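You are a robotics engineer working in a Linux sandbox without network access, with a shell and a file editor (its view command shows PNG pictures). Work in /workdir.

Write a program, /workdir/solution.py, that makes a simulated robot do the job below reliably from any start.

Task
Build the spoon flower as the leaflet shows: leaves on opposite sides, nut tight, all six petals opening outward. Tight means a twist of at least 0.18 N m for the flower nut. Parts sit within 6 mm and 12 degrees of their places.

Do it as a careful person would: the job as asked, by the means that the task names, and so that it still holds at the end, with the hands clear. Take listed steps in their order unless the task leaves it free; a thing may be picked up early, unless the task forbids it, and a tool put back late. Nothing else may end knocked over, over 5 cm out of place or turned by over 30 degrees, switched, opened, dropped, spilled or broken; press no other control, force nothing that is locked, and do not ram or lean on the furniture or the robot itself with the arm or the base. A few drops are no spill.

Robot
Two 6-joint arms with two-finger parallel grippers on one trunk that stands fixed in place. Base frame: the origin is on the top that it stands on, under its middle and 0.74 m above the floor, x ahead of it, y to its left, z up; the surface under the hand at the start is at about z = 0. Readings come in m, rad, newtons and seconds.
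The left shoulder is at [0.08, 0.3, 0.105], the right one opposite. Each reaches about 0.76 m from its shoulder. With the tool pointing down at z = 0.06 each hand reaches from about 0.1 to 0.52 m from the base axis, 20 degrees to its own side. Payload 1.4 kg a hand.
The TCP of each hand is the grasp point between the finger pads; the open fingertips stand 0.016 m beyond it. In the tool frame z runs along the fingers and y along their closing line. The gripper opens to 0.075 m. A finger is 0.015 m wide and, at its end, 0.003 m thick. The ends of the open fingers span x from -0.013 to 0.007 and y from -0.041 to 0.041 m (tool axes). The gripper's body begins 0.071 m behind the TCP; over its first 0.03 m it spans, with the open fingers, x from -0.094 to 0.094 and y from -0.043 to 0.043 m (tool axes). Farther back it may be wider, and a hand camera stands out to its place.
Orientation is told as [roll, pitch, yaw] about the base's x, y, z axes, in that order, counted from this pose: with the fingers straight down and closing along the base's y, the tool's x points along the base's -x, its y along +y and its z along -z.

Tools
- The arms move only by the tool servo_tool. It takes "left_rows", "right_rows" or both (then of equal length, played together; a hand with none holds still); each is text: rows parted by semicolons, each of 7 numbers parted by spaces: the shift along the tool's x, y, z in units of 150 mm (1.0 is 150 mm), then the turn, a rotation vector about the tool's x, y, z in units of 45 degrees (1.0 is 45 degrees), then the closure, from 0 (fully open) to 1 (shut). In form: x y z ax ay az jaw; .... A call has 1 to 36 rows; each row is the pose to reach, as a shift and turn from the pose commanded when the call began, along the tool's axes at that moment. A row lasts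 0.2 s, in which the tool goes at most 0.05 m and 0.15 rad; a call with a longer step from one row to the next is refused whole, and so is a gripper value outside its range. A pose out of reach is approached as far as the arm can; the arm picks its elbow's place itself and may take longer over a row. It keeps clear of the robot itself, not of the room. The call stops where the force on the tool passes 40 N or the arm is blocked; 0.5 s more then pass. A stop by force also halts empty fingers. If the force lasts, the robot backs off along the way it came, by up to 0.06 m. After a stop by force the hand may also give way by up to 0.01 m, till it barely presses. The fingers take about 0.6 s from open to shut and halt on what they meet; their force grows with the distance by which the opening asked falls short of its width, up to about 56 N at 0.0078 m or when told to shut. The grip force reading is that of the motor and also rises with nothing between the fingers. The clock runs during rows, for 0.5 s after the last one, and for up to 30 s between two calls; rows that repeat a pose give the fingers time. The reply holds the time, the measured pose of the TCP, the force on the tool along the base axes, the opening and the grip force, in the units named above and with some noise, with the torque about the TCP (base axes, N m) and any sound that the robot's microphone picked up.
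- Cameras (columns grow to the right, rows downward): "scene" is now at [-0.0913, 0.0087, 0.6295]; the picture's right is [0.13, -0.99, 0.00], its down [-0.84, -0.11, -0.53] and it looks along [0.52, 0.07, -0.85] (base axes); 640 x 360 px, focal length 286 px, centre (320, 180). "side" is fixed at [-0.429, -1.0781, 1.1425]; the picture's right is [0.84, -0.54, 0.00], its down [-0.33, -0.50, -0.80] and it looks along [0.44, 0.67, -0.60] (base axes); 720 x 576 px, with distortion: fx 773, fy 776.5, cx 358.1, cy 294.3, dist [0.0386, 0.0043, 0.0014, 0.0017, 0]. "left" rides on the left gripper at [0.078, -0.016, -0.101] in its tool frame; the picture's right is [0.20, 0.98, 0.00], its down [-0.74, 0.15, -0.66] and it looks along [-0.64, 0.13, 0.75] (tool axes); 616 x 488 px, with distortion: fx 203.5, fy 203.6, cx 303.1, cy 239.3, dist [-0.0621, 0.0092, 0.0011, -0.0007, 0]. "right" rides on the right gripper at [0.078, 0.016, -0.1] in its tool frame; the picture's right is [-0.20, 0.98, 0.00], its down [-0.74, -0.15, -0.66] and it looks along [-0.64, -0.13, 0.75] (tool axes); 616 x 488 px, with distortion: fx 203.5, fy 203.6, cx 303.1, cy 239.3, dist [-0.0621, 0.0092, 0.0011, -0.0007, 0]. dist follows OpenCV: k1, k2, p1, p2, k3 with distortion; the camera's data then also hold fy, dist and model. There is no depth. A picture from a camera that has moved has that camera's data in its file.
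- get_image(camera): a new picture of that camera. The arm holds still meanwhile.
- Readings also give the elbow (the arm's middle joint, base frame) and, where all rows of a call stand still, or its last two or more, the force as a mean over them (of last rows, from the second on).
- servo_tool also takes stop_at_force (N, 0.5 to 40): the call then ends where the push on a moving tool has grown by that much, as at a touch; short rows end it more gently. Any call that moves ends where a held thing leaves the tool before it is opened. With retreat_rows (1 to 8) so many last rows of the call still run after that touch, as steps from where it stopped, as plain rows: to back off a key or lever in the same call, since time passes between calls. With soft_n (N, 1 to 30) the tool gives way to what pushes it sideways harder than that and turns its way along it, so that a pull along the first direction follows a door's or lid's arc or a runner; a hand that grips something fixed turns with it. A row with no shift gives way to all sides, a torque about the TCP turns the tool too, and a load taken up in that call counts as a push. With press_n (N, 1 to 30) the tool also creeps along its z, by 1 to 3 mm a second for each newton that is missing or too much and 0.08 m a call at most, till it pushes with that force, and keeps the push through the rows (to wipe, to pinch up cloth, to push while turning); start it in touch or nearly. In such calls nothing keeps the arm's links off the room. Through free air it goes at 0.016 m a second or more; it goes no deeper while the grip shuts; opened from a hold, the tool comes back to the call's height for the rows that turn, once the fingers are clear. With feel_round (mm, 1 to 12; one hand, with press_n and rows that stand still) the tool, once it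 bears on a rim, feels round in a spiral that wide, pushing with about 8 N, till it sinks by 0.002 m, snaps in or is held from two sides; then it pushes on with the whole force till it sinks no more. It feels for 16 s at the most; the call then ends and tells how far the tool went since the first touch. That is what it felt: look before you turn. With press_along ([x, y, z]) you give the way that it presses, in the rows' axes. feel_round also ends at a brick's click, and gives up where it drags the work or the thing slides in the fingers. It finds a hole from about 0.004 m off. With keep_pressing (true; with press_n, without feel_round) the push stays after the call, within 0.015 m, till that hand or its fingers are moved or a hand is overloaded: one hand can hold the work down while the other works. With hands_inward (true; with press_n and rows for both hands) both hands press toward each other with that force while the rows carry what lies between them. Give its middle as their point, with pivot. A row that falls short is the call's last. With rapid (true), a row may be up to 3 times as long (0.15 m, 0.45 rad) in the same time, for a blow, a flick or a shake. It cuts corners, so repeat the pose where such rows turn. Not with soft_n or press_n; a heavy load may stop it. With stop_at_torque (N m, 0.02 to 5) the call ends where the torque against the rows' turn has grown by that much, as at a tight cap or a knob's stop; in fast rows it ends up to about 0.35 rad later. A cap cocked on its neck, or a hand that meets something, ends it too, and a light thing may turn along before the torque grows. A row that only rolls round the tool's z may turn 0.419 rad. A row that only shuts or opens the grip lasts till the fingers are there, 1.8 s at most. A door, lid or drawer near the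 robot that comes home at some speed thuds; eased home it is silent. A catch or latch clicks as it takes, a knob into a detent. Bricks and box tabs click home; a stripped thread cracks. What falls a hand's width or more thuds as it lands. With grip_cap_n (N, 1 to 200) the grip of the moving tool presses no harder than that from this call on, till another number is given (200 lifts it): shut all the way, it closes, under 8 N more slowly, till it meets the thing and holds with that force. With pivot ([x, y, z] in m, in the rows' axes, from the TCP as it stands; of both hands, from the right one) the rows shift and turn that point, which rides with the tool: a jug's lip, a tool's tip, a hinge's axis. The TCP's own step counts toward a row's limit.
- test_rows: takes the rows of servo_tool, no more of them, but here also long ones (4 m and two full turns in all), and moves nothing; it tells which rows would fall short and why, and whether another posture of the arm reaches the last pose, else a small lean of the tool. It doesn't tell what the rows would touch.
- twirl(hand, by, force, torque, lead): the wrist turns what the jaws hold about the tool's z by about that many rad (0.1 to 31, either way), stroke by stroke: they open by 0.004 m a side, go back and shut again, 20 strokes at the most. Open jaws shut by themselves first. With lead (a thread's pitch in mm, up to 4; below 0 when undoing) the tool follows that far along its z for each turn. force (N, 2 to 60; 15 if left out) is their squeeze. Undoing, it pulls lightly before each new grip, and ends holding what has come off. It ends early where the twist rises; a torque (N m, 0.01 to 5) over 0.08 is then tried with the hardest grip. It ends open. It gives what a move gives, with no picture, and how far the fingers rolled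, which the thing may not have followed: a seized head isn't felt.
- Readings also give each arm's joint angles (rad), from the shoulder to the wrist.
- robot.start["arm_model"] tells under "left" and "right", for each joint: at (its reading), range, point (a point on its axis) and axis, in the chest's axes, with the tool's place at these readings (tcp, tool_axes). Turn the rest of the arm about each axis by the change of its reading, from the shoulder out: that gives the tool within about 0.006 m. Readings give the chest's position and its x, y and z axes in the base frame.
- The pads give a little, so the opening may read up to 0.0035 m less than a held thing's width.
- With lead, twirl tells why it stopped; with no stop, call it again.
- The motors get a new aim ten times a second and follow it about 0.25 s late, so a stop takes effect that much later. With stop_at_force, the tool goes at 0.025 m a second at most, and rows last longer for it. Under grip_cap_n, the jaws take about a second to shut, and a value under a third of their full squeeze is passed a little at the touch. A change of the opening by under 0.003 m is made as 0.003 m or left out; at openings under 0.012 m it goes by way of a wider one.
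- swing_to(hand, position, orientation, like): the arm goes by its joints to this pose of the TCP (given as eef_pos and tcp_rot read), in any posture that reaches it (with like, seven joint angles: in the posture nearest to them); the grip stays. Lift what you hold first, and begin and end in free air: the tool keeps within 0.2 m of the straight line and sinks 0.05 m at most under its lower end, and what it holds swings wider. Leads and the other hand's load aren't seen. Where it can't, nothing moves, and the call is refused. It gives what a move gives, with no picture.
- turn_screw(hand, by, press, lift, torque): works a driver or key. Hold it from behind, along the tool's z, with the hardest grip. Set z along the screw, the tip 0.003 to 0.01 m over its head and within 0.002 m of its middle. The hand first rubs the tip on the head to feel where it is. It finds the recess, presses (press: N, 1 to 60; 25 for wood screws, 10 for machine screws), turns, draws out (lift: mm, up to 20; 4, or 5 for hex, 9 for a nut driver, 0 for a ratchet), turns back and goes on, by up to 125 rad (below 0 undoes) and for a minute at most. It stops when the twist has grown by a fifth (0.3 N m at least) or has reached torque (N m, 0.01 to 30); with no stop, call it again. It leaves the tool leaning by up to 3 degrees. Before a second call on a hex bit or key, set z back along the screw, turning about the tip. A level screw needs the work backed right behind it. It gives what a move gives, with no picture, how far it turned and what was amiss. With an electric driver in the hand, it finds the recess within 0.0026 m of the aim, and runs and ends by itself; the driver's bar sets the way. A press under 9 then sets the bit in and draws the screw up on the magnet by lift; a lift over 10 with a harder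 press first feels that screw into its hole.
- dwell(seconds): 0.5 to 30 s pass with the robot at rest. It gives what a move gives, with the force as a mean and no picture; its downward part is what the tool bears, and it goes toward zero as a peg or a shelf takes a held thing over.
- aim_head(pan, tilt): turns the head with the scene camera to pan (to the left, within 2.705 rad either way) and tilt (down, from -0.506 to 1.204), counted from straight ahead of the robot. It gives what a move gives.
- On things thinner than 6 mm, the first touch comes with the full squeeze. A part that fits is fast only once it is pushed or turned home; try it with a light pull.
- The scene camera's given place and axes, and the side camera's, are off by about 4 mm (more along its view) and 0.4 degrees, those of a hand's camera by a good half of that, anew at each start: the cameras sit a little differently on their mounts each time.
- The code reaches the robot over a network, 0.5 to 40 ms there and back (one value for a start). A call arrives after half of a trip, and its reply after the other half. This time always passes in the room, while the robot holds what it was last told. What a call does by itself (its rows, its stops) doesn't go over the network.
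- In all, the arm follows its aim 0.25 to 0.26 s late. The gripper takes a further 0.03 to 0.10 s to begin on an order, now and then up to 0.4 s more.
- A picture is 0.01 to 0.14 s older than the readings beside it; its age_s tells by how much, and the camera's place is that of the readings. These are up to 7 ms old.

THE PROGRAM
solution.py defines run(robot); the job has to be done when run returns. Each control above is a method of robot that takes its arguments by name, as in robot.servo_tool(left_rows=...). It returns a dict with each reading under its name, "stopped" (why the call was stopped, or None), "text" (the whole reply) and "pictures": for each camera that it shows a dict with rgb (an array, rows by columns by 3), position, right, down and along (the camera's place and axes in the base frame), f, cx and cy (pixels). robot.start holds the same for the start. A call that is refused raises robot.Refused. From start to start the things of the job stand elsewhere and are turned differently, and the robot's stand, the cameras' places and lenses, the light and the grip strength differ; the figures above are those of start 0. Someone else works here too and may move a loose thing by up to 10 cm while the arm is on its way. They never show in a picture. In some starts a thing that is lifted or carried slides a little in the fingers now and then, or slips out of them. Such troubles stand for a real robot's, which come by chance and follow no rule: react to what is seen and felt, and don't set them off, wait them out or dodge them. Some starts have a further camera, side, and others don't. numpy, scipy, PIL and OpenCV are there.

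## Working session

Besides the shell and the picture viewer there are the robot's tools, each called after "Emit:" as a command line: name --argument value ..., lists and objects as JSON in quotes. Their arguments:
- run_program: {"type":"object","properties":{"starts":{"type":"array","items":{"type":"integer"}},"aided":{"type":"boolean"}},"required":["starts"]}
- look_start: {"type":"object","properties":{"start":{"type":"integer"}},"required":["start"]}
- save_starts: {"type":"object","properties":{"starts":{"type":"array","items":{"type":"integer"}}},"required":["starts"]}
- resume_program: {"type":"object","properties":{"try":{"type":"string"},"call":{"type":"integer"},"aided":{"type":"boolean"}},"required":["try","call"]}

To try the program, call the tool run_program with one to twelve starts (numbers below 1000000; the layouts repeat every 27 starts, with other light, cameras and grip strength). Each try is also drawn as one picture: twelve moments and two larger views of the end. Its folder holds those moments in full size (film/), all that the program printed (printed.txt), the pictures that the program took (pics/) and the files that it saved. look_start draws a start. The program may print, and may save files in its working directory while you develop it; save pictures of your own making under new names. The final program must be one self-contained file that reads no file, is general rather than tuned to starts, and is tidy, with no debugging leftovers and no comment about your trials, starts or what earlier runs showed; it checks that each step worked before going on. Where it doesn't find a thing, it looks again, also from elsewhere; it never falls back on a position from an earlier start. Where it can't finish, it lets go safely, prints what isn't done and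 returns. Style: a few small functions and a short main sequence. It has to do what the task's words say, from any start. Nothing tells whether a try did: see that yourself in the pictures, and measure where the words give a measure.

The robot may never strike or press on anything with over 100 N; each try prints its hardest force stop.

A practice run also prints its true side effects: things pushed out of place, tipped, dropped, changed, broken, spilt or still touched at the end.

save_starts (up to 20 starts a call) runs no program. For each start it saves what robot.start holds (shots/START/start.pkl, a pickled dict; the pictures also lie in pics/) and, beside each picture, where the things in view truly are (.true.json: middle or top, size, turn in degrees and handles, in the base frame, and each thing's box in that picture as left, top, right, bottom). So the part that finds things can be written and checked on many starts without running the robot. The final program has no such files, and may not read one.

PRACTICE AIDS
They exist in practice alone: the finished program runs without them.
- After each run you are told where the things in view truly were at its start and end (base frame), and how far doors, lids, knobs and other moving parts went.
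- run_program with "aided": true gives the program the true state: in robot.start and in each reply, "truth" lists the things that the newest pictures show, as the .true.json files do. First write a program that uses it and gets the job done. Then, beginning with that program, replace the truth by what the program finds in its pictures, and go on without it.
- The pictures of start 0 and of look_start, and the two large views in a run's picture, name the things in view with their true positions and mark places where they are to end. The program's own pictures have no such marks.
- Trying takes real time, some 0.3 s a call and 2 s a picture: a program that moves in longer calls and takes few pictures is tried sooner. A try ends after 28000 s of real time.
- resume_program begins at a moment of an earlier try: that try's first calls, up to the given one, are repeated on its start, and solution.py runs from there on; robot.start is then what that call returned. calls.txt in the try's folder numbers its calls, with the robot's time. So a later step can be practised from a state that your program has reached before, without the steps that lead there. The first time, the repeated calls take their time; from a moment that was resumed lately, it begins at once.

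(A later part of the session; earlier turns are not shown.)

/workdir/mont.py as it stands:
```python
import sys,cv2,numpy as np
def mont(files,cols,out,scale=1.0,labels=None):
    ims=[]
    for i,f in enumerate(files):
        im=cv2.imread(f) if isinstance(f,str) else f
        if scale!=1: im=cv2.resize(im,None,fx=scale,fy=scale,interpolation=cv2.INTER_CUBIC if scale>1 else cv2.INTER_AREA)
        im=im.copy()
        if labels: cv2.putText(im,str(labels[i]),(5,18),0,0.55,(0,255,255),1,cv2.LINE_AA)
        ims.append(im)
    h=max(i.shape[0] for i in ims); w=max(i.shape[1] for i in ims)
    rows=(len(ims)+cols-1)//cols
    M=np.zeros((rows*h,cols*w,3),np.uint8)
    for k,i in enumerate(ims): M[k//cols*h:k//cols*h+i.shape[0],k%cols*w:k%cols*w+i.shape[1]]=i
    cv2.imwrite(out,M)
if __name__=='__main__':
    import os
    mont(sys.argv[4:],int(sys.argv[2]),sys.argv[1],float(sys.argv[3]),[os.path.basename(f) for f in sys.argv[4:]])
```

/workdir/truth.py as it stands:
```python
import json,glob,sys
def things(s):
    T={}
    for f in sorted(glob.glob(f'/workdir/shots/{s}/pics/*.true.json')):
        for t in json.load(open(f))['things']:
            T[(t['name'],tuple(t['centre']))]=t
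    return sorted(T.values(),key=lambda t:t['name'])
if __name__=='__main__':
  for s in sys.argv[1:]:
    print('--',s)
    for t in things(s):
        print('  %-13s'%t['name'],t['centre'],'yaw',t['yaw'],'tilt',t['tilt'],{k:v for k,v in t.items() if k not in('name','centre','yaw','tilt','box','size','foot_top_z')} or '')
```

```bash
cd /workdir; ls -R runs/004_start0 | head -50; cat runs/004_start0/calls.txt | cut -c1-200; head -70 runs/004_start0/printed.txt
```

```text
runs/004_start0:
calls.txt
film
film.png
pics
printed.txt
solution.py

runs/004_start0/film:
00_0s.png
01_0s.png
02_2s.png
03_2s.png
04_2s.png
05_8s.png
06_8s.png
07_13s.png
08_13s.png
09_13s.png
10_13s.png
11_13s.png

runs/004_start0/pics:
000_left.json
000_left.png
000_right.json
000_right.png
000_scene.json
000_scene.png
000_side.json
000_side.png
003_scene.json
003_scene.png
005_right.json
005_right.png
007_right.json
007_right.png
012_left.json
012_left.png
014_left.json
014_left.png
017_left.json
017_left.png
1 0.8 s servo_tool
2 2.1 s aim_head
3 2.1 s get_image
4 4.0 s servo_tool
5 4.0 s get_image
6 5.3 s servo_tool
7 5.3 s get_image
8 7.7 s servo_tool
9 8.6 s servo_tool
10 10.3 s servo_tool
11 10.3 s get_image
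12 11.4 s servo_tool
13 11.4 s get_image
14 12.8 s servo_tool
15 12.8 s get_image
/workdir/runs/004_start0 ['.link', 'solution.py', 'printed.txt', 'pics'] True 2
['Refused', 'start']
dict_keys(['stopped', 'text', 'time_s', 'left_eef_pos', 'left_tcp_rot', 'left_contact_force', 'left_wrist_torque', 'left_finger_gap', 'left_finger_force', 'left_joint angles', 'left_elbow', 'right_eef_pos', 'right_tcp_rot', 'right_contact_force', 'right_wrist_torque', 'right_finger_gap', 'right_finger_force', 'right_joint angles', 'right_elbow', 'right hand out of reach, approached as far as the arm can', "right joints allow a turn about the tool's z of", 'chest position', 'chest axes', 'head pan, tilt', 'truth', 'pictures']) dict_keys([])
time_s: 0.8
left_eef_pos: [0.3977, 0.294, 0.1174]
left_tcp_rot: [-0.01, 0.003, 0.004]
left_contact_force: [0.3, 0.7, -0.6]
left_wrist_torque: [0.04, 0.0, -0.02]
left_finger_gap: 0.0751
left_finger_force: 0.0
left_joint angles: [0.01, 0.431, 0.0, 1.328, 1.384, 1.56, 0.014]
left_elbow: [0.1901, 0.299, 0.345]
right_eef_pos: [0.4019, -0.2909, 0.1503]
right_tcp_rot: [0.014, -0.019, -0.002]
right_contact_force: [-3.1, -0.4, -1.5]
right_wrist_torque: [0.0, -0.06, 0.07]
right_finger_gap: 0.0751
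right_finger_force: 0.1
right_joint angles: [0.017, 0.445, 0.0, 1.175, 1.503, 1.557, 0.017]
right_elbow: [0.1941, -0.2981, 0.3431]
right hand out of reach, approached as far as the arm can: row 1 (row 1: joint 4 at its end (1 is at the shoulder); short by 0.01 m and 0.0 rad)
right joints allow a turn about the tool's z of: [2.094, -2.094]
chest position: [0.0002, 0.0001, 0.105]
chest axes: [[1.0, 0.0, 0.0], [0.0, 1.0, 0.0], [0.0, 0.0, 1.0]]
head pan, tilt: [0.127, 1.018]
time_s: 2.1
left_eef_pos: [0.3977, 0.2941, 0.1174]
left_tcp_rot: [-0.01, 0.003, 0.004]
left_contact_force: [0.6, 0.2, -0.9]
left_wrist_torque: [0.0, 0.01, 0.0]
left_finger_gap: 0.0751
left_finger_force: 0.1
left_joint angles: [0.01, 0.431, 0.0, 1.328, 1.384, 1.56, 0.014]
left_elbow: [0.1901, 0.299, 0.345]
right_eef_pos: [0.3965, -0.2906, 0.1513]
right_tcp_rot: [0.014, 0.003, -0.002]
right_contact_force: [-5.1, -1.1, -2.3]
right_wrist_torque: [0.02, -0.03, 0.05]
right_finger_gap: 0.0751
right_finger_force: 0.0
right_joint angles: [0.017, 0.445, 0.0, 1.175, 1.525, 1.557, 0.019]
right_elbow: [0.1941, -0.2981, 0.3431]
chest position: [0.0002, 0.0001, 0.105]
chest axes: [[1.0, 0.0, 0.0], [0.0, 1.0, 0.0], [0.0, 0.0, 1.0]]
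head pan, tilt: [0.099, 0.6] dict_keys([])
taken
time_s: 4.0
left_eef_pos: [0.3977, 0.2941, 0.1174]
left_tcp_rot: [-0.01, 0.003, 0.004]
left_contact_force: [1.3, 0.5, 0.7]
left_wrist_torque: [-0.02, 0.04, 0.03]
left_finger_gap: 0.0751
left_finger_force: 0.0
left_joint angles: [0.01, 0.431, 0.0, 1.328, 1.384, 1.56, 0.014]
left_elbow: [0.1901, 0.299, 0.345]
right_eef_pos: [0.4885, -0.0924, 0.1538]
right_tcp_rot: [0.003, -0.433, 0.023]
right_contact_force: [-6.6, -3.1, -2.8]
right_wrist_torque: [-0.03, 0.05, 0.06]
right_finger_gap: 0.0751
right_finger_force: 0.0
right_joint angles: [0.478, 0.654, 0.0, 0.846, 1.246, 1.754, 0.417]
right_elbow: [0.22, -0.2169, 0.315]
right joints allow a turn about the tool's z of: [1.571, -2.618]
chest position: [0.0002, 0.0001, 0.105]
chest axes: [[1.0, 0.0, 0.0], [0.0, 1.0, 0.0], [0.0, 0.0, 1.0]]
head pan, tilt: [0.099, 0.6]
time_s: 5.3
left_eef_pos: [0.3977, 0.2941, 0.1174]
left_tcp_rot: [-0.01, 0.003, 0.004]
```

View /workdir/runs/004_start0/film.png

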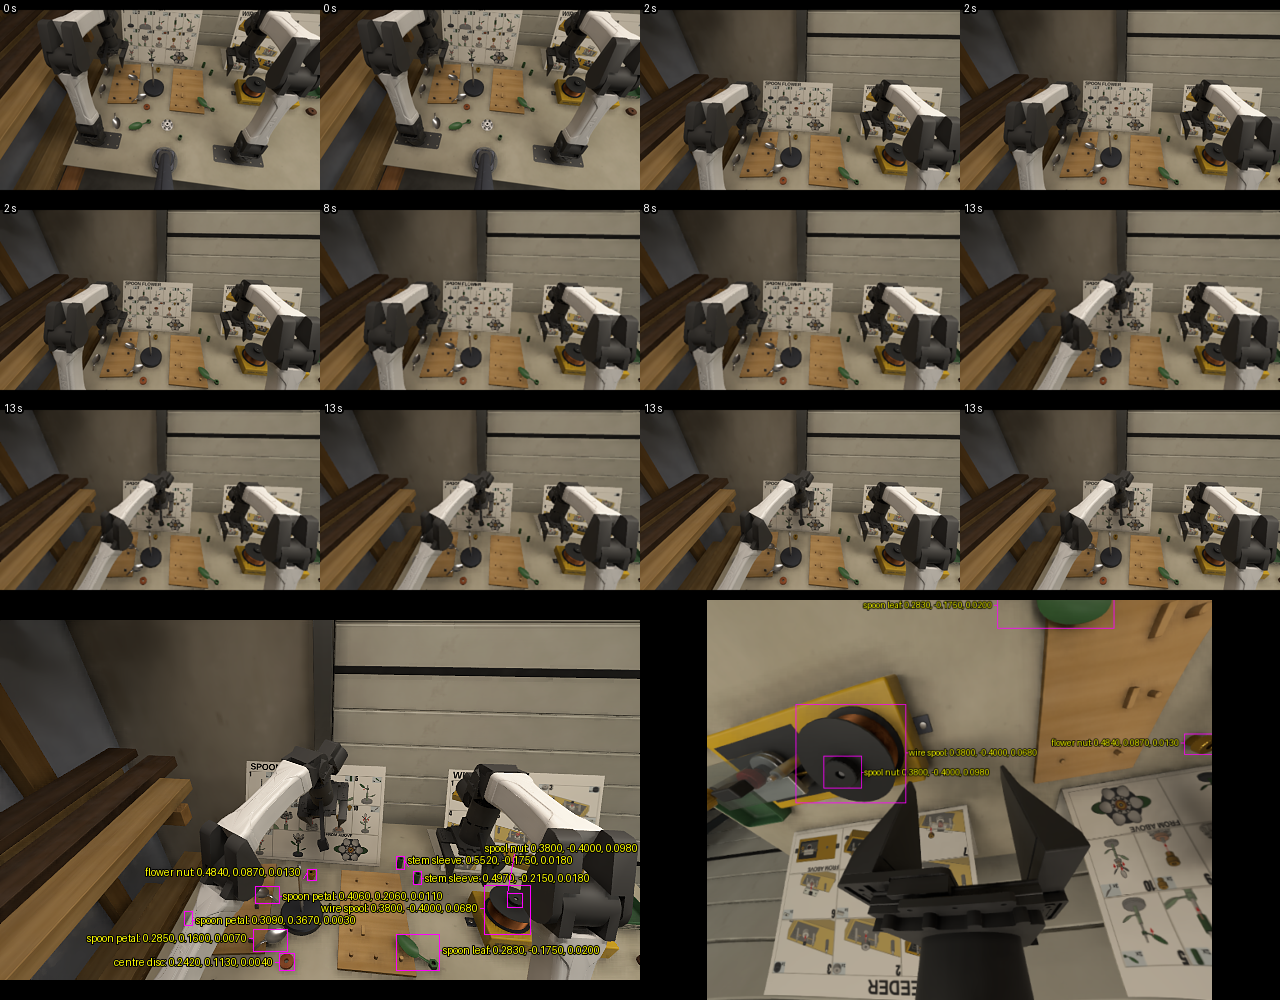

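```bash
cd /workdir; python3 -c "
from mont import *
d='runs/004_start0/pics/'
mont([cv2.imread(d+f+'.png')[::-1,::-1] for f in ['005_right','007_right','012_left','017_left']],2,'v/a.png',1.5)
"
```

```text
(no output)
```

View /workdir/v/a.png

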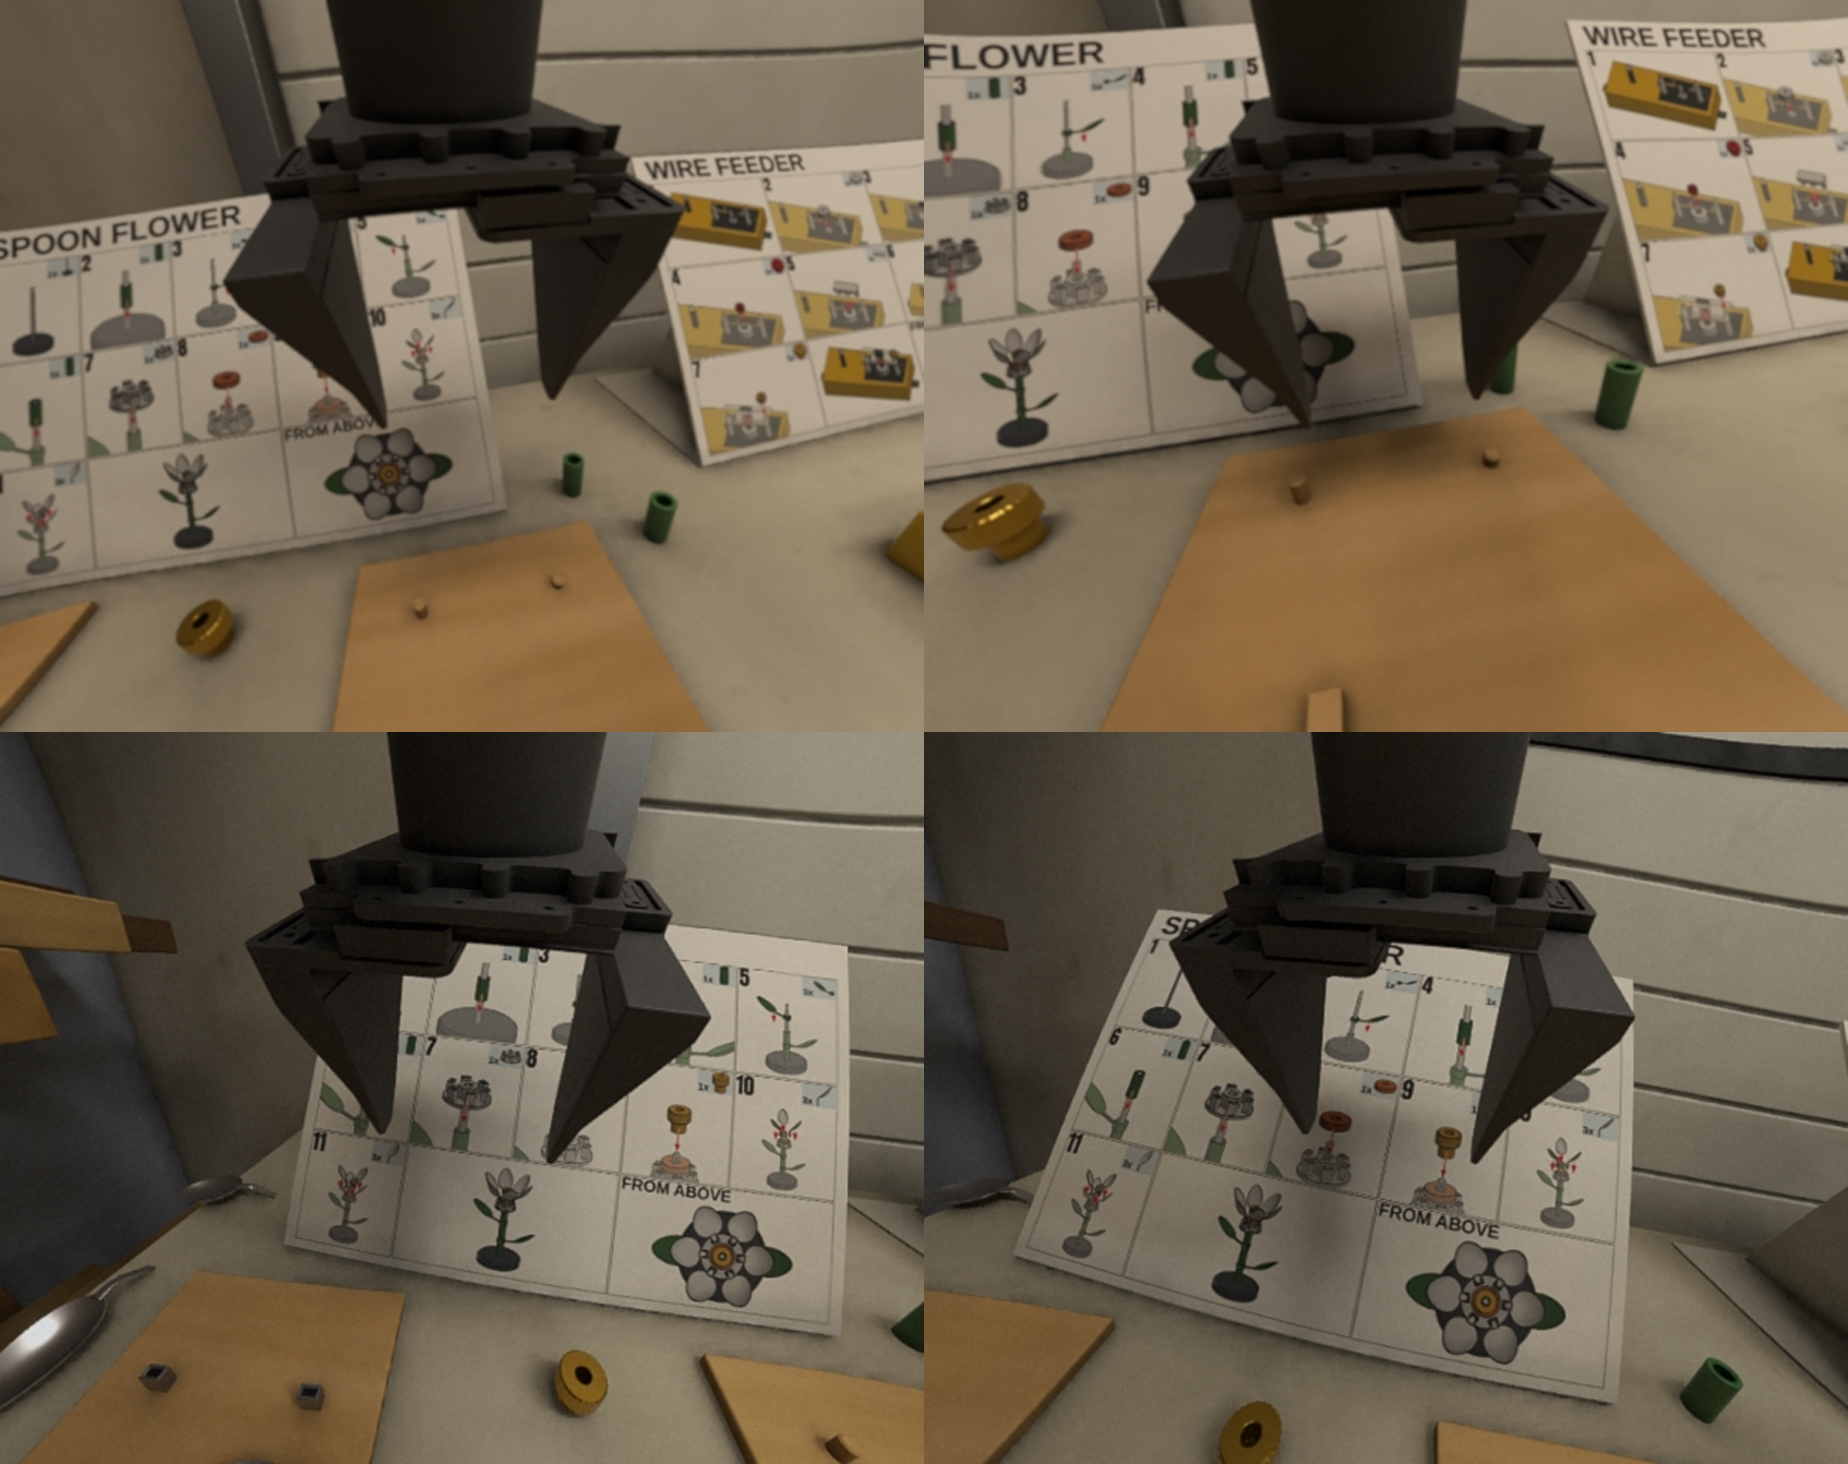

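```bash
cd /workdir
cat > kin.py <<'E'
import numpy as np
from scipy.spatial.transform import Rotation as Rot
R0=np.diag([-1.,1,-1])
def rpy2R(r): return Rot.from_euler('xyz',r).as_matrix()@R0
def R2rpy(R): return Rot.from_matrix(R@R0).as_euler('xyz')
def Rx(a): c,s=np.cos(a),np.sin(a); return np.array([[1,0,0],[0,c,-s],[0,s,c]])
def Ry(a): c,s=np.cos(a),np.sin(a); return np.array([[c,0,s],[0,1,0],[-s,0,c]])
def Rz(a): c,s=np.cos(a),np.sin(a); return np.array([[c,-s,0],[s,c,0],[0,0,1]])
PAR=np.array([0.06,0.3,0.105,0.02,0.264,0.245,0.06,0.0742,0.0444,0.166,0,0,0])
def fk(h,q,P=PAR,frames=False):
    """q: 6 angles in the right-handed convention (see canon)"""
    s=1 if h=='left' else -1
    p=np.array([P[0],s*P[1],P[2]]); R=Rz(q[0]); F=[(p,R[:,2])]
    p=p+R@[P[3],P[10],0]; R=R@Ry(q[1]); F.append((p,R[:,1]))
    p=p+R@[0,0,P[4]]; R=R@Ry(q[2]); F.append((p,R[:,1]))
    p=p+R@[-P[6],0,P[5]]; R=R@Ry(q[3]); F.append((p,R[:,1]))
    p=p+R@[P[11],0,P[7]]; R=R@Rx(q[4]); F.append((p,R[:,0]))
    R=R@Rz(q[5]); F.append((p,R[:,2]))
    p=p+R@[P[8],P[12],P[9]]
    return (p,R,F) if frames else (p,R)
def canon(h,j):
    j=np.array(j,float); s=-1 if h=='left' else 1
    return np.array([s*j[0],j[1],j[3],j[4],s*(j[5]-np.pi/2),s*j[6]])
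def uncanon(h,q):
    s=-1 if h=='left' else 1
    return [s*q[0],q[1],0,q[2],q[3],s*q[4]+np.pi/2,s*q[5]]
E
python3 - <<'E'
import sys,pickle,re,ast; sys.path.insert(0,'/workdir')
from kin import *
from scipy.optimize import least_squares
D=[]
for s in range(27):
    d=pickle.load(open(f'/workdir/shots/{s}/start.pkl','rb'))
    for h in('left','right'): D.append((h,d[h+'_joint angles'],d[h+'_eef_pos'],d[h+'_tcp_rot']))
    print(s,d['chest position'],list(d['pictures']),round(d['pictures']['scene']['f']),d['pictures']['left']['f'],d['pictures']['left']['rgb'].shape,d['pictures']['scene']['position'],d['head pan, tilt'],d['left_eef_pos'],d['right_eef_pos'])
t=open('/workdir/runs/004_start0/printed.txt').read()
for h in('left','right'):
    for a,b,c in zip(re.findall(h+r'_joint angles: (.*)',t),re.findall(h+r'_eef_pos: (.*)',t),re.findall(h+r'_tcp_rot: (.*)',t)): D.append((h,*map(ast.literal_eval,(a,b,c))))
for h,j,p,r in D[-12:]:
    a,R=fk(h,canon(h,j)); print(h,np.round((a-p)*1e3,1),np.round(Rot.from_matrix(R.T@rpy2R(r)).as_rotvec(),4))
E
```

```text
0 [0.0002, 0.0001, 0.105] ['scene', 'right', 'left', 'side'] 286 203.5 (488, 616, 3) [-0.0913  0.0087  0.6295] [0.127, 1.018] [0.3977, 0.2943, 0.1174] [0.3981, -0.294, 0.1251]
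1 [-0.0, 0.0001, 0.105] ['scene', 'right', 'left', 'side'] 297 203.5 (488, 616, 3) [-0.0967  0.0379  0.6349] [0.539, 0.944] [0.1578, 0.5383, 0.1183] [0.3975, -0.2949, 0.1262]
2 [-0.0001, -0.0, 0.1052] ['scene', 'right', 'left', 'side'] 235 203.5 (488, 616, 3) [-0.1115  0.0446  0.6261] [0.744, 1.066] [0.3968, 0.2944, 0.1193] [0.3975, -0.2936, 0.1259]
3 [0.0001, -0.0, 0.105] ['scene', 'right', 'left', 'side'] 236 203.5 (488, 616, 3) [-0.0925  0.029   0.6344] [0.405, 0.949] [0.3977, 0.2939, 0.1176] [0.3982, -0.2937, 0.1248]
4 [-0.0001, 0.0, 0.1051] ['scene', 'right', 'left', 'side'] 265 203.5 (488, 616, 3) [-0.0971  0.0327  0.6314] [0.48, 0.991] [0.1584, 0.5384, 0.118] [0.398, -0.2941, 0.1265]
5 [0.0001, -0.0002, 0.1049] ['scene', 'right', 'left', 'side'] 282 203.5 (488, 616, 3) [-0.0959 -0.0028  0.6245] [-0.044, 1.093] [0.3985, 0.2941, 0.122] [0.3987, -0.295, 0.1275]
6 [0.0002, 0.0001, 0.105] ['scene', 'right', 'left', 'side'] 251 203.5 (488, 616, 3) [-0.0962  0.007   0.6245] [0.11, 1.093] [0.3972, 0.2941, 0.1226] [0.3959, -0.2945, 0.1274]
7 [-0.0002, -0.0, 0.105] ['scene', 'right', 'left', 'side'] 229 203.5 (488, 616, 3) [-0.1131  0.0538  0.6319] [0.853, 0.983] [0.3984, 0.2935, 0.1134] [0.3975, -0.2945, 0.1253]
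8 [0.0001, 0.0, 0.1051] ['scene', 'right', 'left', 'side'] 244 203.5 (488, 616, 3) [-0.097   0.0271  0.6288] [0.407, 1.026] [0.2066, 0.514, 0.117] [0.3977, -0.2941, 0.1256]
9 [-0.0, -0.0002, 0.105] ['scene', 'right', 'left', 'side'] 249 203.5 (488, 616, 3) [-0.0971 -0.0058  0.6236] [-0.093, 1.108] [0.3975, 0.2938, 0.1173] [0.3988, -0.2946, 0.1244]
10 [0.0, -0.0, 0.105] ['scene', 'right', 'left', 'side'] 272 203.5 (488, 616, 3) [-0.0893 -0.0083  0.6317] [-0.117, 0.986] [0.3971, 0.2938, 0.1175] [0.3979, -0.2945, 0.1251]
11 [-0.0001, -0.0001, 0.1047] ['scene', 'right', 'left', 'side'] 257 203.5 (488, 616, 3) [-0.1139  0.0552  0.6325] [0.876, 0.976] [0.188, 0.6297, 0.1189] [0.3975, -0.2941, 0.1254]
12 [-0.0001, 0.0, 0.105] ['scene', 'right', 'left', 'side'] 232 203.5 (488, 616, 3) [-0.0871  0.0172  0.6362] [0.232, 0.925] [0.3964, 0.2939, 0.1176] [0.3975, -0.2939, 0.1248]
13 [0.0, 0.0001, 0.1049] ['scene', 'right', 'left', 'side'] 230 203.5 (488, 616, 3) [-0.0887 -0.0078  0.6323] [-0.11, 0.977] [0.3977, 0.2931, 0.1168] [0.3977, -0.294, 0.1249]
14 [0.0001, -0.0, 0.1051] ['scene', 'right', 'left', 'side'] 294 203.5 (488, 616, 3) [-0.0906  0.0173  0.632 ] [0.244, 0.981] [0.3967, 0.2943, 0.1251] [0.3983, -0.2946, 0.1257]
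15 [0.0, 0.0001, 0.1052] ['scene', 'right', 'left', 'side'] 281 203.5 (488, 616, 3) [-0.0892  0.0217  0.6352] [0.298, 0.939] [0.3975, 0.2937, 0.1179] [0.3978, -0.2943, 0.1252]
16 [-0.0001, -0.0001, 0.1049] ['scene', 'right', 'left', 'side'] 291 203.5 (488, 616, 3) [-0.0919  0.0128  0.6297] [0.185, 1.016] [0.3977, 0.2937, 0.1097] [0.398, -0.294, 0.1256]
17 [-0.0, -0.0, 0.1051] ['scene', 'right', 'left', 'side'] 261 203.5 (488, 616, 3) [-0.0943  0.0071  0.6263] [0.108, 1.065] [0.3981, 0.294, 0.1192] [0.3981, -0.2942, 0.1263]
18 [0.0001, -0.0, 0.1049] ['scene', 'right', 'left', 'side'] 285 203.5 (488, 616, 3) [-0.0913  0.0242  0.6336] [0.339, 0.96] [0.3979, 0.2945, 0.1267] [0.3957, -0.2949, 0.1279]
19 [0.0001, 0.0, 0.1047] ['scene', 'right', 'left', 'side'] 287 203.5 (488, 616, 3) [-0.0919  0.0066  0.6287] [0.096, 1.03] [0.397, 0.2937, 0.12] [0.3986, -0.2946, 0.1259]
20 [0.0, 0.0001, 0.1051] ['scene', 'right', 'left', 'side'] 293 203.5 (488, 616, 3) [-0.0982  0.0216  0.6257] [0.337, 1.073] [0.3978, 0.294, 0.1099] [0.3981, -0.2951, 0.1247]
21 [0.0001, 0.0001, 0.1051] ['scene', 'right', 'left', 'side'] 265 203.5 (488, 616, 3) [-0.1068  0.0599  0.6438] [0.845, 0.826] [0.1878, 0.6304, 0.1134] [0.3977, -0.2946, 0.1254]
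22 [0.0, 0.0, 0.1048] ['scene', 'right', 'left', 'side'] 254 203.5 (488, 616, 3) [-0.1182  0.063   0.6365] [0.986, 0.916] [0.0701, 0.6587, 0.1112] [0.3972, -0.2946, 0.1253]
23 [-0.0, -0.0, 0.1049] ['scene', 'right', 'left', 'side'] 236 203.5 (488, 616, 3) [-0.0829  0.0024  0.6392] [0.031, 0.885] [0.3973, 0.2943, 0.1198] [0.3974, -0.2942, 0.1262]
24 [0.0001, -0.0001, 0.1051] ['scene', 'right', 'left', 'side'] 253 203.5 (488, 616, 3) [-0.085   0.0065  0.6368] [0.087, 0.916] [0.398, 0.2947, 0.1194] [0.3976, -0.294, 0.1261]
25 [0.0002, 0.0001, 0.105] ['scene', 'right', 'left', 'side'] 284 203.5 (488, 616, 3) [-0.093   0.0007  0.6272] [0.01, 1.052] [0.397, 0.2941, 0.117] [0.3987, -0.2946, 0.1246]
26 [-0.0, 0.0003, 0.1051] ['scene', 'right', 'left', 'side'] 253 203.5 (488, 616, 3) [-0.0949  0.0256  0.6303] [0.375, 1.007] [0.3973, 0.2937, 0.1124] [0.398, -0.2941, 0.1254]
left [-0.3  0.1  0.4] [-0.0008  0.0014 -0.    ]
left [-0.3  0.1  0.4] [-0.0008  0.0014 -0.    ]
left [-0.2  0.1  0.5] [0.0017 0.0011 0.0015]
left [-0.5  0.3 -0.7] [-0.0009 -0.0015  0.0006]
left [-0.6 -0.1  0.5] [-0.001   0.0008 -0.0001]
right [-0.6 -0.3 -0.1] [ 0.0001 -0.0007  0.002 ]
right [-0.5 -0.6 -0.2] [-0.0003 -0.0007 -0.    ]
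right [-0.   0.2  0.2] [-0.0001  0.0009  0.0006]
right [-0.8  0.5 -0.3] [-0.0003  0.0004  0.0007]
right [-1.  -0.2  0.3] [-0.0012  0.     -0.001 ]
right [-1.1 -0.3  0.1] [-0.0012  0.     -0.001 ]
right [-1.1 -0.3  0. ] [-0.0012 -0.002  -0.001 ]
```

```bash
cd /workdir; cat >> kin.py <<'E'
QLO=np.array([-2.58,-1.535,0.035,-1.535,-1.535,-2.059]); QHI=np.array([2.58,2.059,3.054,1.535,1.535,2.059])
def ik(h,p,R,P=PAR):
    s=1 if h=='left' else -1
    W=np.array(p)-R@[P[8],0,P[9]]-[P[0],s*P[1],P[2]]
    q1=np.arctan2(W[1],W[0]); M=Rz(-q1)@R
    q5=-np.arcsin(np.clip(M[1,2],-1,1)); a=np.arctan2(M[0,2],M[2,2])%(2*np.pi); q6=np.arctan2(M[1,0],M[1,1])
    if a>1.6*np.pi: a-=2*np.pi
    r=np.hypot(W[0],W[1])-P[3]-P[7]*np.sin(a); z=W[2]-P[7]*np.cos(a)
    L1=P[4]; L2=np.hypot(P[5],P[6]); d=np.arctan2(P[6],P[5])
    c=(r*r+z*z-L1*L1-L2*L2)/(2*L1*L2)
    if abs(c)>1: return None
    e=np.arccos(c); q2=np.arctan2(r,z)-np.arctan2(L2*np.sin(e),L1+L2*np.cos(e)); q3=e+d
    return np.array([q1,q2,q3,a-q2-q3,q5,q6])
def margin(q): return -9 if q is None else min((q-QLO).min(),(QHI-q).min(),q[2]-0.24-0.15)
def toolR(yaw,tilt,roll=0): return Rz(yaw)@Ry(-tilt)@Rx(roll)@R0
def jac(h,q):
    p,R,F=fk(h,q,frames=True)
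    return np.array([np.r_[np.cross(a,p-o),a] for o,a in F]).T
E
cat > dev.py <<'E'
import numpy as np, pickle, os, time, atexit
from kin import *
class Logged:
    def __init__(s,robot):
        s._r=robot; s.start=robot.start; s.Refused=robot.Refused; s.log=[('start',{},s._strip(robot.start))]; s.note={}
    def _strip(s,r):
        r=dict(r); r['pictures']={c:{k:v for k,v in p.items() if k!='rgb'} for c,p in r.get('pictures',{}).items()}
        return r
    def save(s): pickle.dump(s.log,open('log.pkl','wb'))
    def __getattr__(s,n):
        def f(**k):
            r=getattr(s._r,n)(**k); s.log.append((n,dict(k,**s.note),s._strip(r))); s.note={}
            if n=='get_image':
                import cv2
                os.makedirs('im',exist_ok=True); cv2.imwrite('im/%04d.png'%(len(s.log)-1),r['pictures'][k['camera']]['rgb'][:,:,::-1])
            return r
        return f
class Arm:
    def __init__(s,robot,h):
        s.r=robot; s.h=h; s.last=robot.start
        s.p,s.R=s.read(); s.jaw=0.
    def read(s): return np.array(s.last[s.h+'_eef_pos']),rpy2R(s.last[s.h+'_tcp_rot'])
    def q(s): return canon(s.h,s.last[s.h+'_joint angles'])
    def sync(s):
        p,R=s.read()
        s.last=s.r.swing_to(hand=s.h,position=list(map(float,p)),orientation=list(map(float,R2rpy(R)))); s.p,s.R=p,R
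    def play(s,poses,jaw=None,**k):
        s.jaw=s.jaw if jaw is None else jaw
        for i in range(0,len(poses),36):
            ch=poses[i:i+36]
            rows=';'.join(' '.join('%.6f'%v for v in [*(s.R.T@(p-s.p)/0.15),*(Rot.from_matrix(s.R.T@R).as_rotvec()/(np.pi/4)),s.jaw]) for p,R in ch)
            s.r.note={'cmd':ch[-1],'h':s.h}
            s.last=s.r.servo_tool(**{s.h+'_rows':rows},**k); s.p,s.R=ch[-1]
            bad=[(a,b) for a,b in s.last.items() if 'reach' in a or 'short' in a]
            if s.last['stopped'] or bad: print('!!',s.last['stopped'],bad)
        return s.last
    def go(s,p,R=None,jaw=None,step=0.04,hold=0,**k):
        R=s.R if R is None else R; p=np.array(p,float)
        w=Rot.from_matrix(s.R.T@R).as_rotvec()
        n=max(1,int(np.ceil(max(np.linalg.norm(p-s.p)/step,np.linalg.norm(w)/0.13))))
        ts=list(np.arange(1,n+1)/n)+[1]*hold
        return s.play([(s.p+(p-s.p)*t,s.R@Rot.from_rotvec(w*t).as_matrix()) for t in ts],jaw,**k)
    def goq(s,q,jaw=None,hold=0):
        q0=ik(s.h,s.p,s.R); n=1
        while True:
            P=[fk(s.h,q0+(q-q0)*t) for t in np.linspace(0,1,n+1)]
            if all(np.linalg.norm(a[0]-b[0])<0.042 and Rot.from_matrix(a[1].T@b[1]).magnitude()<0.135 for a,b in zip(P,P[1:])): break
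            n+=1
        return s.play(P[1:]+[P[-1]]*hold,jaw)
    def pic(s): s.last=s.r.get_image(camera=s.h); return s.last['pictures'][s.h]
E
python3 - <<'E'
import sys; sys.path.insert(0,'/workdir')
from kin import *
# reachability at the stem top
for r in (0.27,0.33,0.39,0.44,0.5):
  for z in (0.16,0.2,0.24):
    print('r',r,'z',z)
    out=[]
    for yaw in range(0,181,30):
        ok=[t for t in range(-90,91,5) if margin(ik('left',[0.06+r,0.3,z],toolR(np.radians(yaw),np.radians(t))))>0.04]
        segs=[]
        for t in ok:
            if segs and segs[-1][1]==t-5: segs[-1][1]=t
            else: segs.append([t,t])
        out.append(f'{yaw}:{segs}')
    print('   ',' '.join(out))
E
```

```text
r 0.27 z 0.16
    0:[[0, 90]] 30:[[0, 90]] 60:[[0, 75]] 90:[[-20, 15]] 120:[[-80, 0]] 150:[] 180:[]
r 0.27 z 0.2
    0:[[10, 90]] 30:[[10, 90]] 60:[[20, 70]] 90:[] 120:[[-75, -20]] 150:[] 180:[]
r 0.27 z 0.24
    0:[[20, 90]] 30:[[25, 90]] 60:[] 90:[] 120:[] 150:[] 180:[]
r 0.33 z 0.16
    0:[[5, 90]] 30:[[5, 90]] 60:[[5, 85]] 90:[[-10, 5]] 120:[[-85, 0]] 150:[] 180:[]
r 0.33 z 0.2
    0:[[15, 90]] 30:[[15, 90]] 60:[[20, 85]] 90:[] 120:[[-85, -15]] 150:[] 180:[]
r 0.33 z 0.24
    0:[[20, 90]] 30:[[25, 90]] 60:[[40, 85]] 90:[] 120:[[-85, -35]] 150:[] 180:[]
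r 0.39 z 0.16
    0:[[10, 90]] 30:[[10, 90]] 60:[[15, 90]] 90:[] 120:[[-80, -5]] 150:[] 180:[]
r 0.39 z 0.2
    0:[[15, 90]] 30:[[20, 90]] 60:[[30, 90]] 90:[] 120:[[-80, -20]] 150:[] 180:[]
r 0.39 z 0.24
    0:[[25, 90]] 30:[[25, 90]] 60:[[45, 90]] 90:[] 120:[[-80, -35]] 150:[] 180:[]
r 0.44 z 0.16
    0:[[15, 90]] 30:[[20, 90]] 60:[[25, 90]] 90:[] 120:[[-70, -15]] 150:[] 180:[]
r 0.44 z 0.2
    0:[[25, 90]] 30:[[25, 90]] 60:[[40, 90]] 90:[] 120:[[-70, -25]] 150:[] 180:[]
r 0.44 z 0.24
    0:[[30, 90]] 30:[[35, 90]] 60:[[50, 90]] 90:[] 120:[[-70, -40]] 150:[] 180:[]
r 0.5 z 0.16
    0:[[25, 90]] 30:[[30, 90]] 60:[[40, 90]] 90:[] 120:[[-65, -25]] 150:[] 180:[]
r 0.5 z 0.2
    0:[[35, 90]] 30:[[35, 90]] 60:[[50, 90]] 90:[] 120:[[-65, -35]] 150:[] 180:[]
r 0.5 z 0.24
    0:[[40, 90]] 30:[[45, 90]] 60:[[60, 90]] 90:[] 120:[[-65, -45]] 150:[] 180:[]
```

```bash
cd /workdir; cat > solution.py <<'E'
import sys; sys.path.insert(0,'/workdir')
from dev import *
d=np.radians
def run(robot):
    robot=Logged(robot)
    try: main(robot)
    finally: robot.save()
def main(robot):
    L=Arm(robot,'left'); A=Arm(robot,'right')
    L.sync(); A.sync()
    rng=np.random.default_rng(1)
    for arm,box,n in((L,([0.2,0.1,0.21],[0.5,0.4,0.28]),45),(A,([0.2,-0.25,0.21],[0.5,-0.05,0.28]),25)):
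        k=0
        while k<n:
            p=rng.uniform(*box); R=toolR(d(rng.uniform(-80,80)),d(rng.uniform(0,50)),d(rng.uniform(-20,20)))
            q=ik(arm.h,p,R)
            if margin(q)<0.06: continue
            cam=p+R@[0.078,0,-0.1]
            if cam[2]<0.22: continue
            q0=ik(arm.h,arm.p,arm.R)
            if k and min(min(fk(arm.h,q0+(q-q0)*t)[0][2],(lambda a:a[0]+a[1]@[0.078,0,-0.1])(fk(arm.h,q0+(q-q0)*t))[2]-0.01) for t in np.linspace(0,1,10))<0.2: continue
            if k==0: arm.goq(ik(arm.h,[0.38,arm.p[1],0.24],toolR(0,d(30))))
            arm.goq(q,hold=1); arm.pic(); k+=1
        arm.goq(ik(arm.h,[0.33,0.3 if arm is L else -0.3,0.24],toolR(0,d(30))))
E
```

```text
(no output)
```

Emit:
run_program --starts '[0,25]' --aided true

```text
start 0: the program ran to its end; ended at 170 s after 146 calls; force stops 0; side effects: none; picture: runs/005_start0/film.png
truly, at the start (base frame, m): stem sleeve middle [0.497, -0.215, 0.018], turned -169.0 degrees; stem sleeve middle [0.552, -0.175, 0.018], turned -29.0 degrees; stem sleeve middle [0.102, -0.057, 0.018], turned 176.0 degrees; spoon leaf middle [0.283, -0.175, 0.02], turned 62.0 degrees; spoon leaf middle [0.145, 0.128, 0.012], turned 118.0 degrees; petal holder middle [0.159, 0.003, 0.009], turned 32.0 degrees; centre disc middle [0.242, 0.113, 0.004], turned 105.0 degrees; spoon petal middle [0.285, 0.16, 0.007], turned -47.0 degrees; spoon petal middle [0.583, 0.395, 0.003], turned 104.0 degrees; spoon petal middle [0.459, 0.385, 0.003], turned -178.0 degrees; spoon petal middle [0.406, 0.206, 0.011], turned 72.0 degrees; spoon petal middle [0.152, 0.245, 0.003], turned -154.0 degrees; spoon petal middle [0.309, 0.367, 0.003], turned 9.0 degrees; flower nut middle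 [0.484, 0.087, 0.013], turned 99.0 degrees; spool nut middle [0.38, -0.4, 0.098], turned -90.0 degrees; petal board middle [0.379, 0.256, 0.012], turned -83.0 degrees
truly, at the end (base frame, m): stem sleeve middle [0.497, -0.215, 0.018], turned -169.0 degrees; stem sleeve middle [0.552, -0.175, 0.018], turned -29.0 degrees; stem sleeve middle [0.102, -0.057, 0.018], turned 176.0 degrees; spoon leaf middle [0.283, -0.175, 0.02], turned 62.0 degrees; spoon leaf middle [0.145, 0.128, 0.012], turned 118.0 degrees; petal holder middle [0.159, 0.003, 0.009], turned 32.0 degrees; centre disc middle [0.242, 0.113, 0.004], turned 105.0 degrees; spoon petal middle [0.285, 0.16, 0.007], turned -47.0 degrees; spoon petal middle [0.583, 0.395, 0.003], turned 104.0 degrees; spoon petal middle [0.459, 0.385, 0.003], turned -178.0 degrees; spoon petal middle [0.406, 0.206, 0.011], turned 72.0 degrees; spoon petal middle [0.152, 0.245, 0.003], turned -154.0 degrees; spoon petal middle [0.309, 0.367, 0.003], turned 9.0 degrees; flower nut middle [0.484, 0.087, 0.013], turned 99.0 degrees; spool nut middle [0.38, -0.4, 0.098], turned -90.0 degrees; wire spool middle [0.38, -0.4, 0.068], turned -90.0 degrees

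start 25: the program ran to its end; ended at 171 s after 146 calls; force stops 0; side effects: none; picture: runs/005_start25/film.png
truly, at the start (base frame, m): stem sleeve middle [0.086, 0.112, 0.018], turned 22.0 degrees; stem sleeve middle [0.141, 0.072, 0.018], turned -142.0 degrees; stem sleeve middle [0.304, -0.023, 0.028], turned 31.0 degrees; spoon leaf middle [0.197, 0.145, 0.012], turned 96.0 degrees; spoon leaf middle [0.434, -0.151, 0.022], turned 9.0 degrees; petal holder middle [0.315, -0.252, 0.009], turned -32.0 degrees; centre disc middle [0.519, -0.215, 0.004], turned -156.0 degrees; spoon petal middle [0.496, 0.159, 0.003], turned -26.0 degrees; spoon petal middle [0.246, 0.361, 0.007], turned 100.0 degrees; spoon petal middle [0.519, 0.287, 0.004], turned 118.0 degrees; spoon petal middle [0.389, 0.23, 0.011], turned 91.0 degrees; spoon petal middle [0.431, 0.383, 0.003], turned 166.0 degrees; spoon petal middle [0.452, 0.284, 0.013], turned -15.0 degrees; flower nut middle [0.462, 0.095, 0.013], turned -166.0 degrees; spool nut middle [0.38, -0.4, 0.098], turned -90.0 degrees; petal board middle [0.37, 0.28, 0.012], turned -90.0 degrees
truly, at the end (base frame, m): stem sleeve middle [0.086, 0.112, 0.018], turned 22.0 degrees; stem sleeve middle [0.141, 0.072, 0.018], turned -142.0 degrees; stem sleeve middle [0.304, -0.023, 0.028], turned 31.0 degrees; spoon leaf middle [0.197, 0.145, 0.012], turned 96.0 degrees; spoon leaf middle [0.434, -0.151, 0.022], turned 9.0 degrees; petal holder middle [0.315, -0.252, 0.009], turned -32.0 degrees; centre disc middle [0.519, -0.215, 0.004], turned -156.0 degrees; spoon petal middle [0.496, 0.159, 0.003], turned -26.0 degrees; spoon petal middle [0.246, 0.361, 0.007], turned 100.0 degrees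; spoon petal middle [0.519, 0.287, 0.004], turned 118.0 degrees; spoon petal middle [0.389, 0.23, 0.011], turned 91.0 degrees; spoon petal middle [0.431, 0.383, 0.003], turned 166.0 degrees; spoon petal middle [0.452, 0.284, 0.013], turned -15.0 degrees; flower nut middle [0.462, 0.095, 0.013], turned -166.0 degrees; spool nut middle [0.38, -0.4, 0.098], turned -90.0 degrees; wire spool middle [0.38, -0.4, 0.068], turned -90.0 degrees
```

```bash
cd /workdir; ls runs
```

```text
003_start5
004_start0
005_start0
005_start25
```

```bash
cd /workdir; ls -la --time-style=full-iso runs/005_start0 runs/005_start25 | head -30; python3 -c "
from mont import *
import glob
F=sorted(glob.glob('runs/005_start0/im/*'))
mont([cv2.imread(f)[::-1,::-1] for f in F[:12]],4,'v/a.png',0.75,[f[-8:] for f in F])
import pickle
L=pickle.load(open('runs/005_start0/log.pkl','rb'))
import collections
print(collections.Counter(t['name'] for l in L for t in l[2].get('truth',[])))
"; cat runs/005_start0/printed.txt | head
```

```text
runs/005_start0:
total 2016
drwxr-xr-x 5 agent agent    4096 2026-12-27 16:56:52.848379958 +0000 .
drwxr-xr-x 6 agent agent    4096 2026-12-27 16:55:28.028376858 +0000 ..
-rw-r--r-- 1 agent agent    3082 1970-01-01 00:00:00.000000000 +0000 calls.txt
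drwxr-xr-x 2 agent agent    4096 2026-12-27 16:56:52.832379957 +0000 film
-rw-r--r-- 1 agent agent 1448187 1970-01-01 00:00:00.000000000 +0000 film.png
drwxr-xr-x 2 agent agent    4096 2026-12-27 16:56:47.516379763 +0000 im
-rw-r--r-- 1 agent agent  583591 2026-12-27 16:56:47.848379775 +0000 log.pkl
drwxr-xr-x 2 agent agent    4096 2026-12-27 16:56:47.504980592 +0000 pics
-rw-r--r-- 1 agent agent       0 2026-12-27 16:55:28.076174417 +0000 printed.txt
-rw-r--r-- 1 agent agent    1073 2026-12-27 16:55:27.803670333 +0000 solution.py

runs/005_start25:
total 2004
drwxr-xr-x 5 agent agent    4096 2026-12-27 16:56:54.484380018 +0000 .
drwxr-xr-x 6 agent agent    4096 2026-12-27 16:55:28.028376858 +0000 ..
-rw-r--r-- 1 agent agent    3084 1970-01-01 00:00:00.000000000 +0000 calls.txt
drwxr-xr-x 2 agent agent    4096 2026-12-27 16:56:54.432380016 +0000 film
-rw-r--r-- 1 agent agent 1437190 1970-01-01 00:00:00.000000000 +0000 film.png
drwxr-xr-x 2 agent agent    4096 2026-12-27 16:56:49.100379821 +0000 im
-rw-r--r-- 1 agent agent  583599 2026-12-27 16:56:49.420379833 +0000 log.pkl
drwxr-xr-x 2 agent agent    4096 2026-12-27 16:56:49.088713328 +0000 pics
-rw-r--r-- 1 agent agent       0 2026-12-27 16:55:28.331541052 +0000 printed.txt
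-rw-r--r-- 1 agent agent    1073 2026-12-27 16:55:28.032030609 +0000 solution.py
Counter({'spoon petal': 882, 'stem sleeve': 441, 'spoon leaf': 294, 'petal holder': 147, 'centre disc': 147, 'flower nut': 147, 'spool nut': 107, 'wire spool': 96, 'petal board': 51, 'stem parts board': 38, 'flower stand': 2})
```

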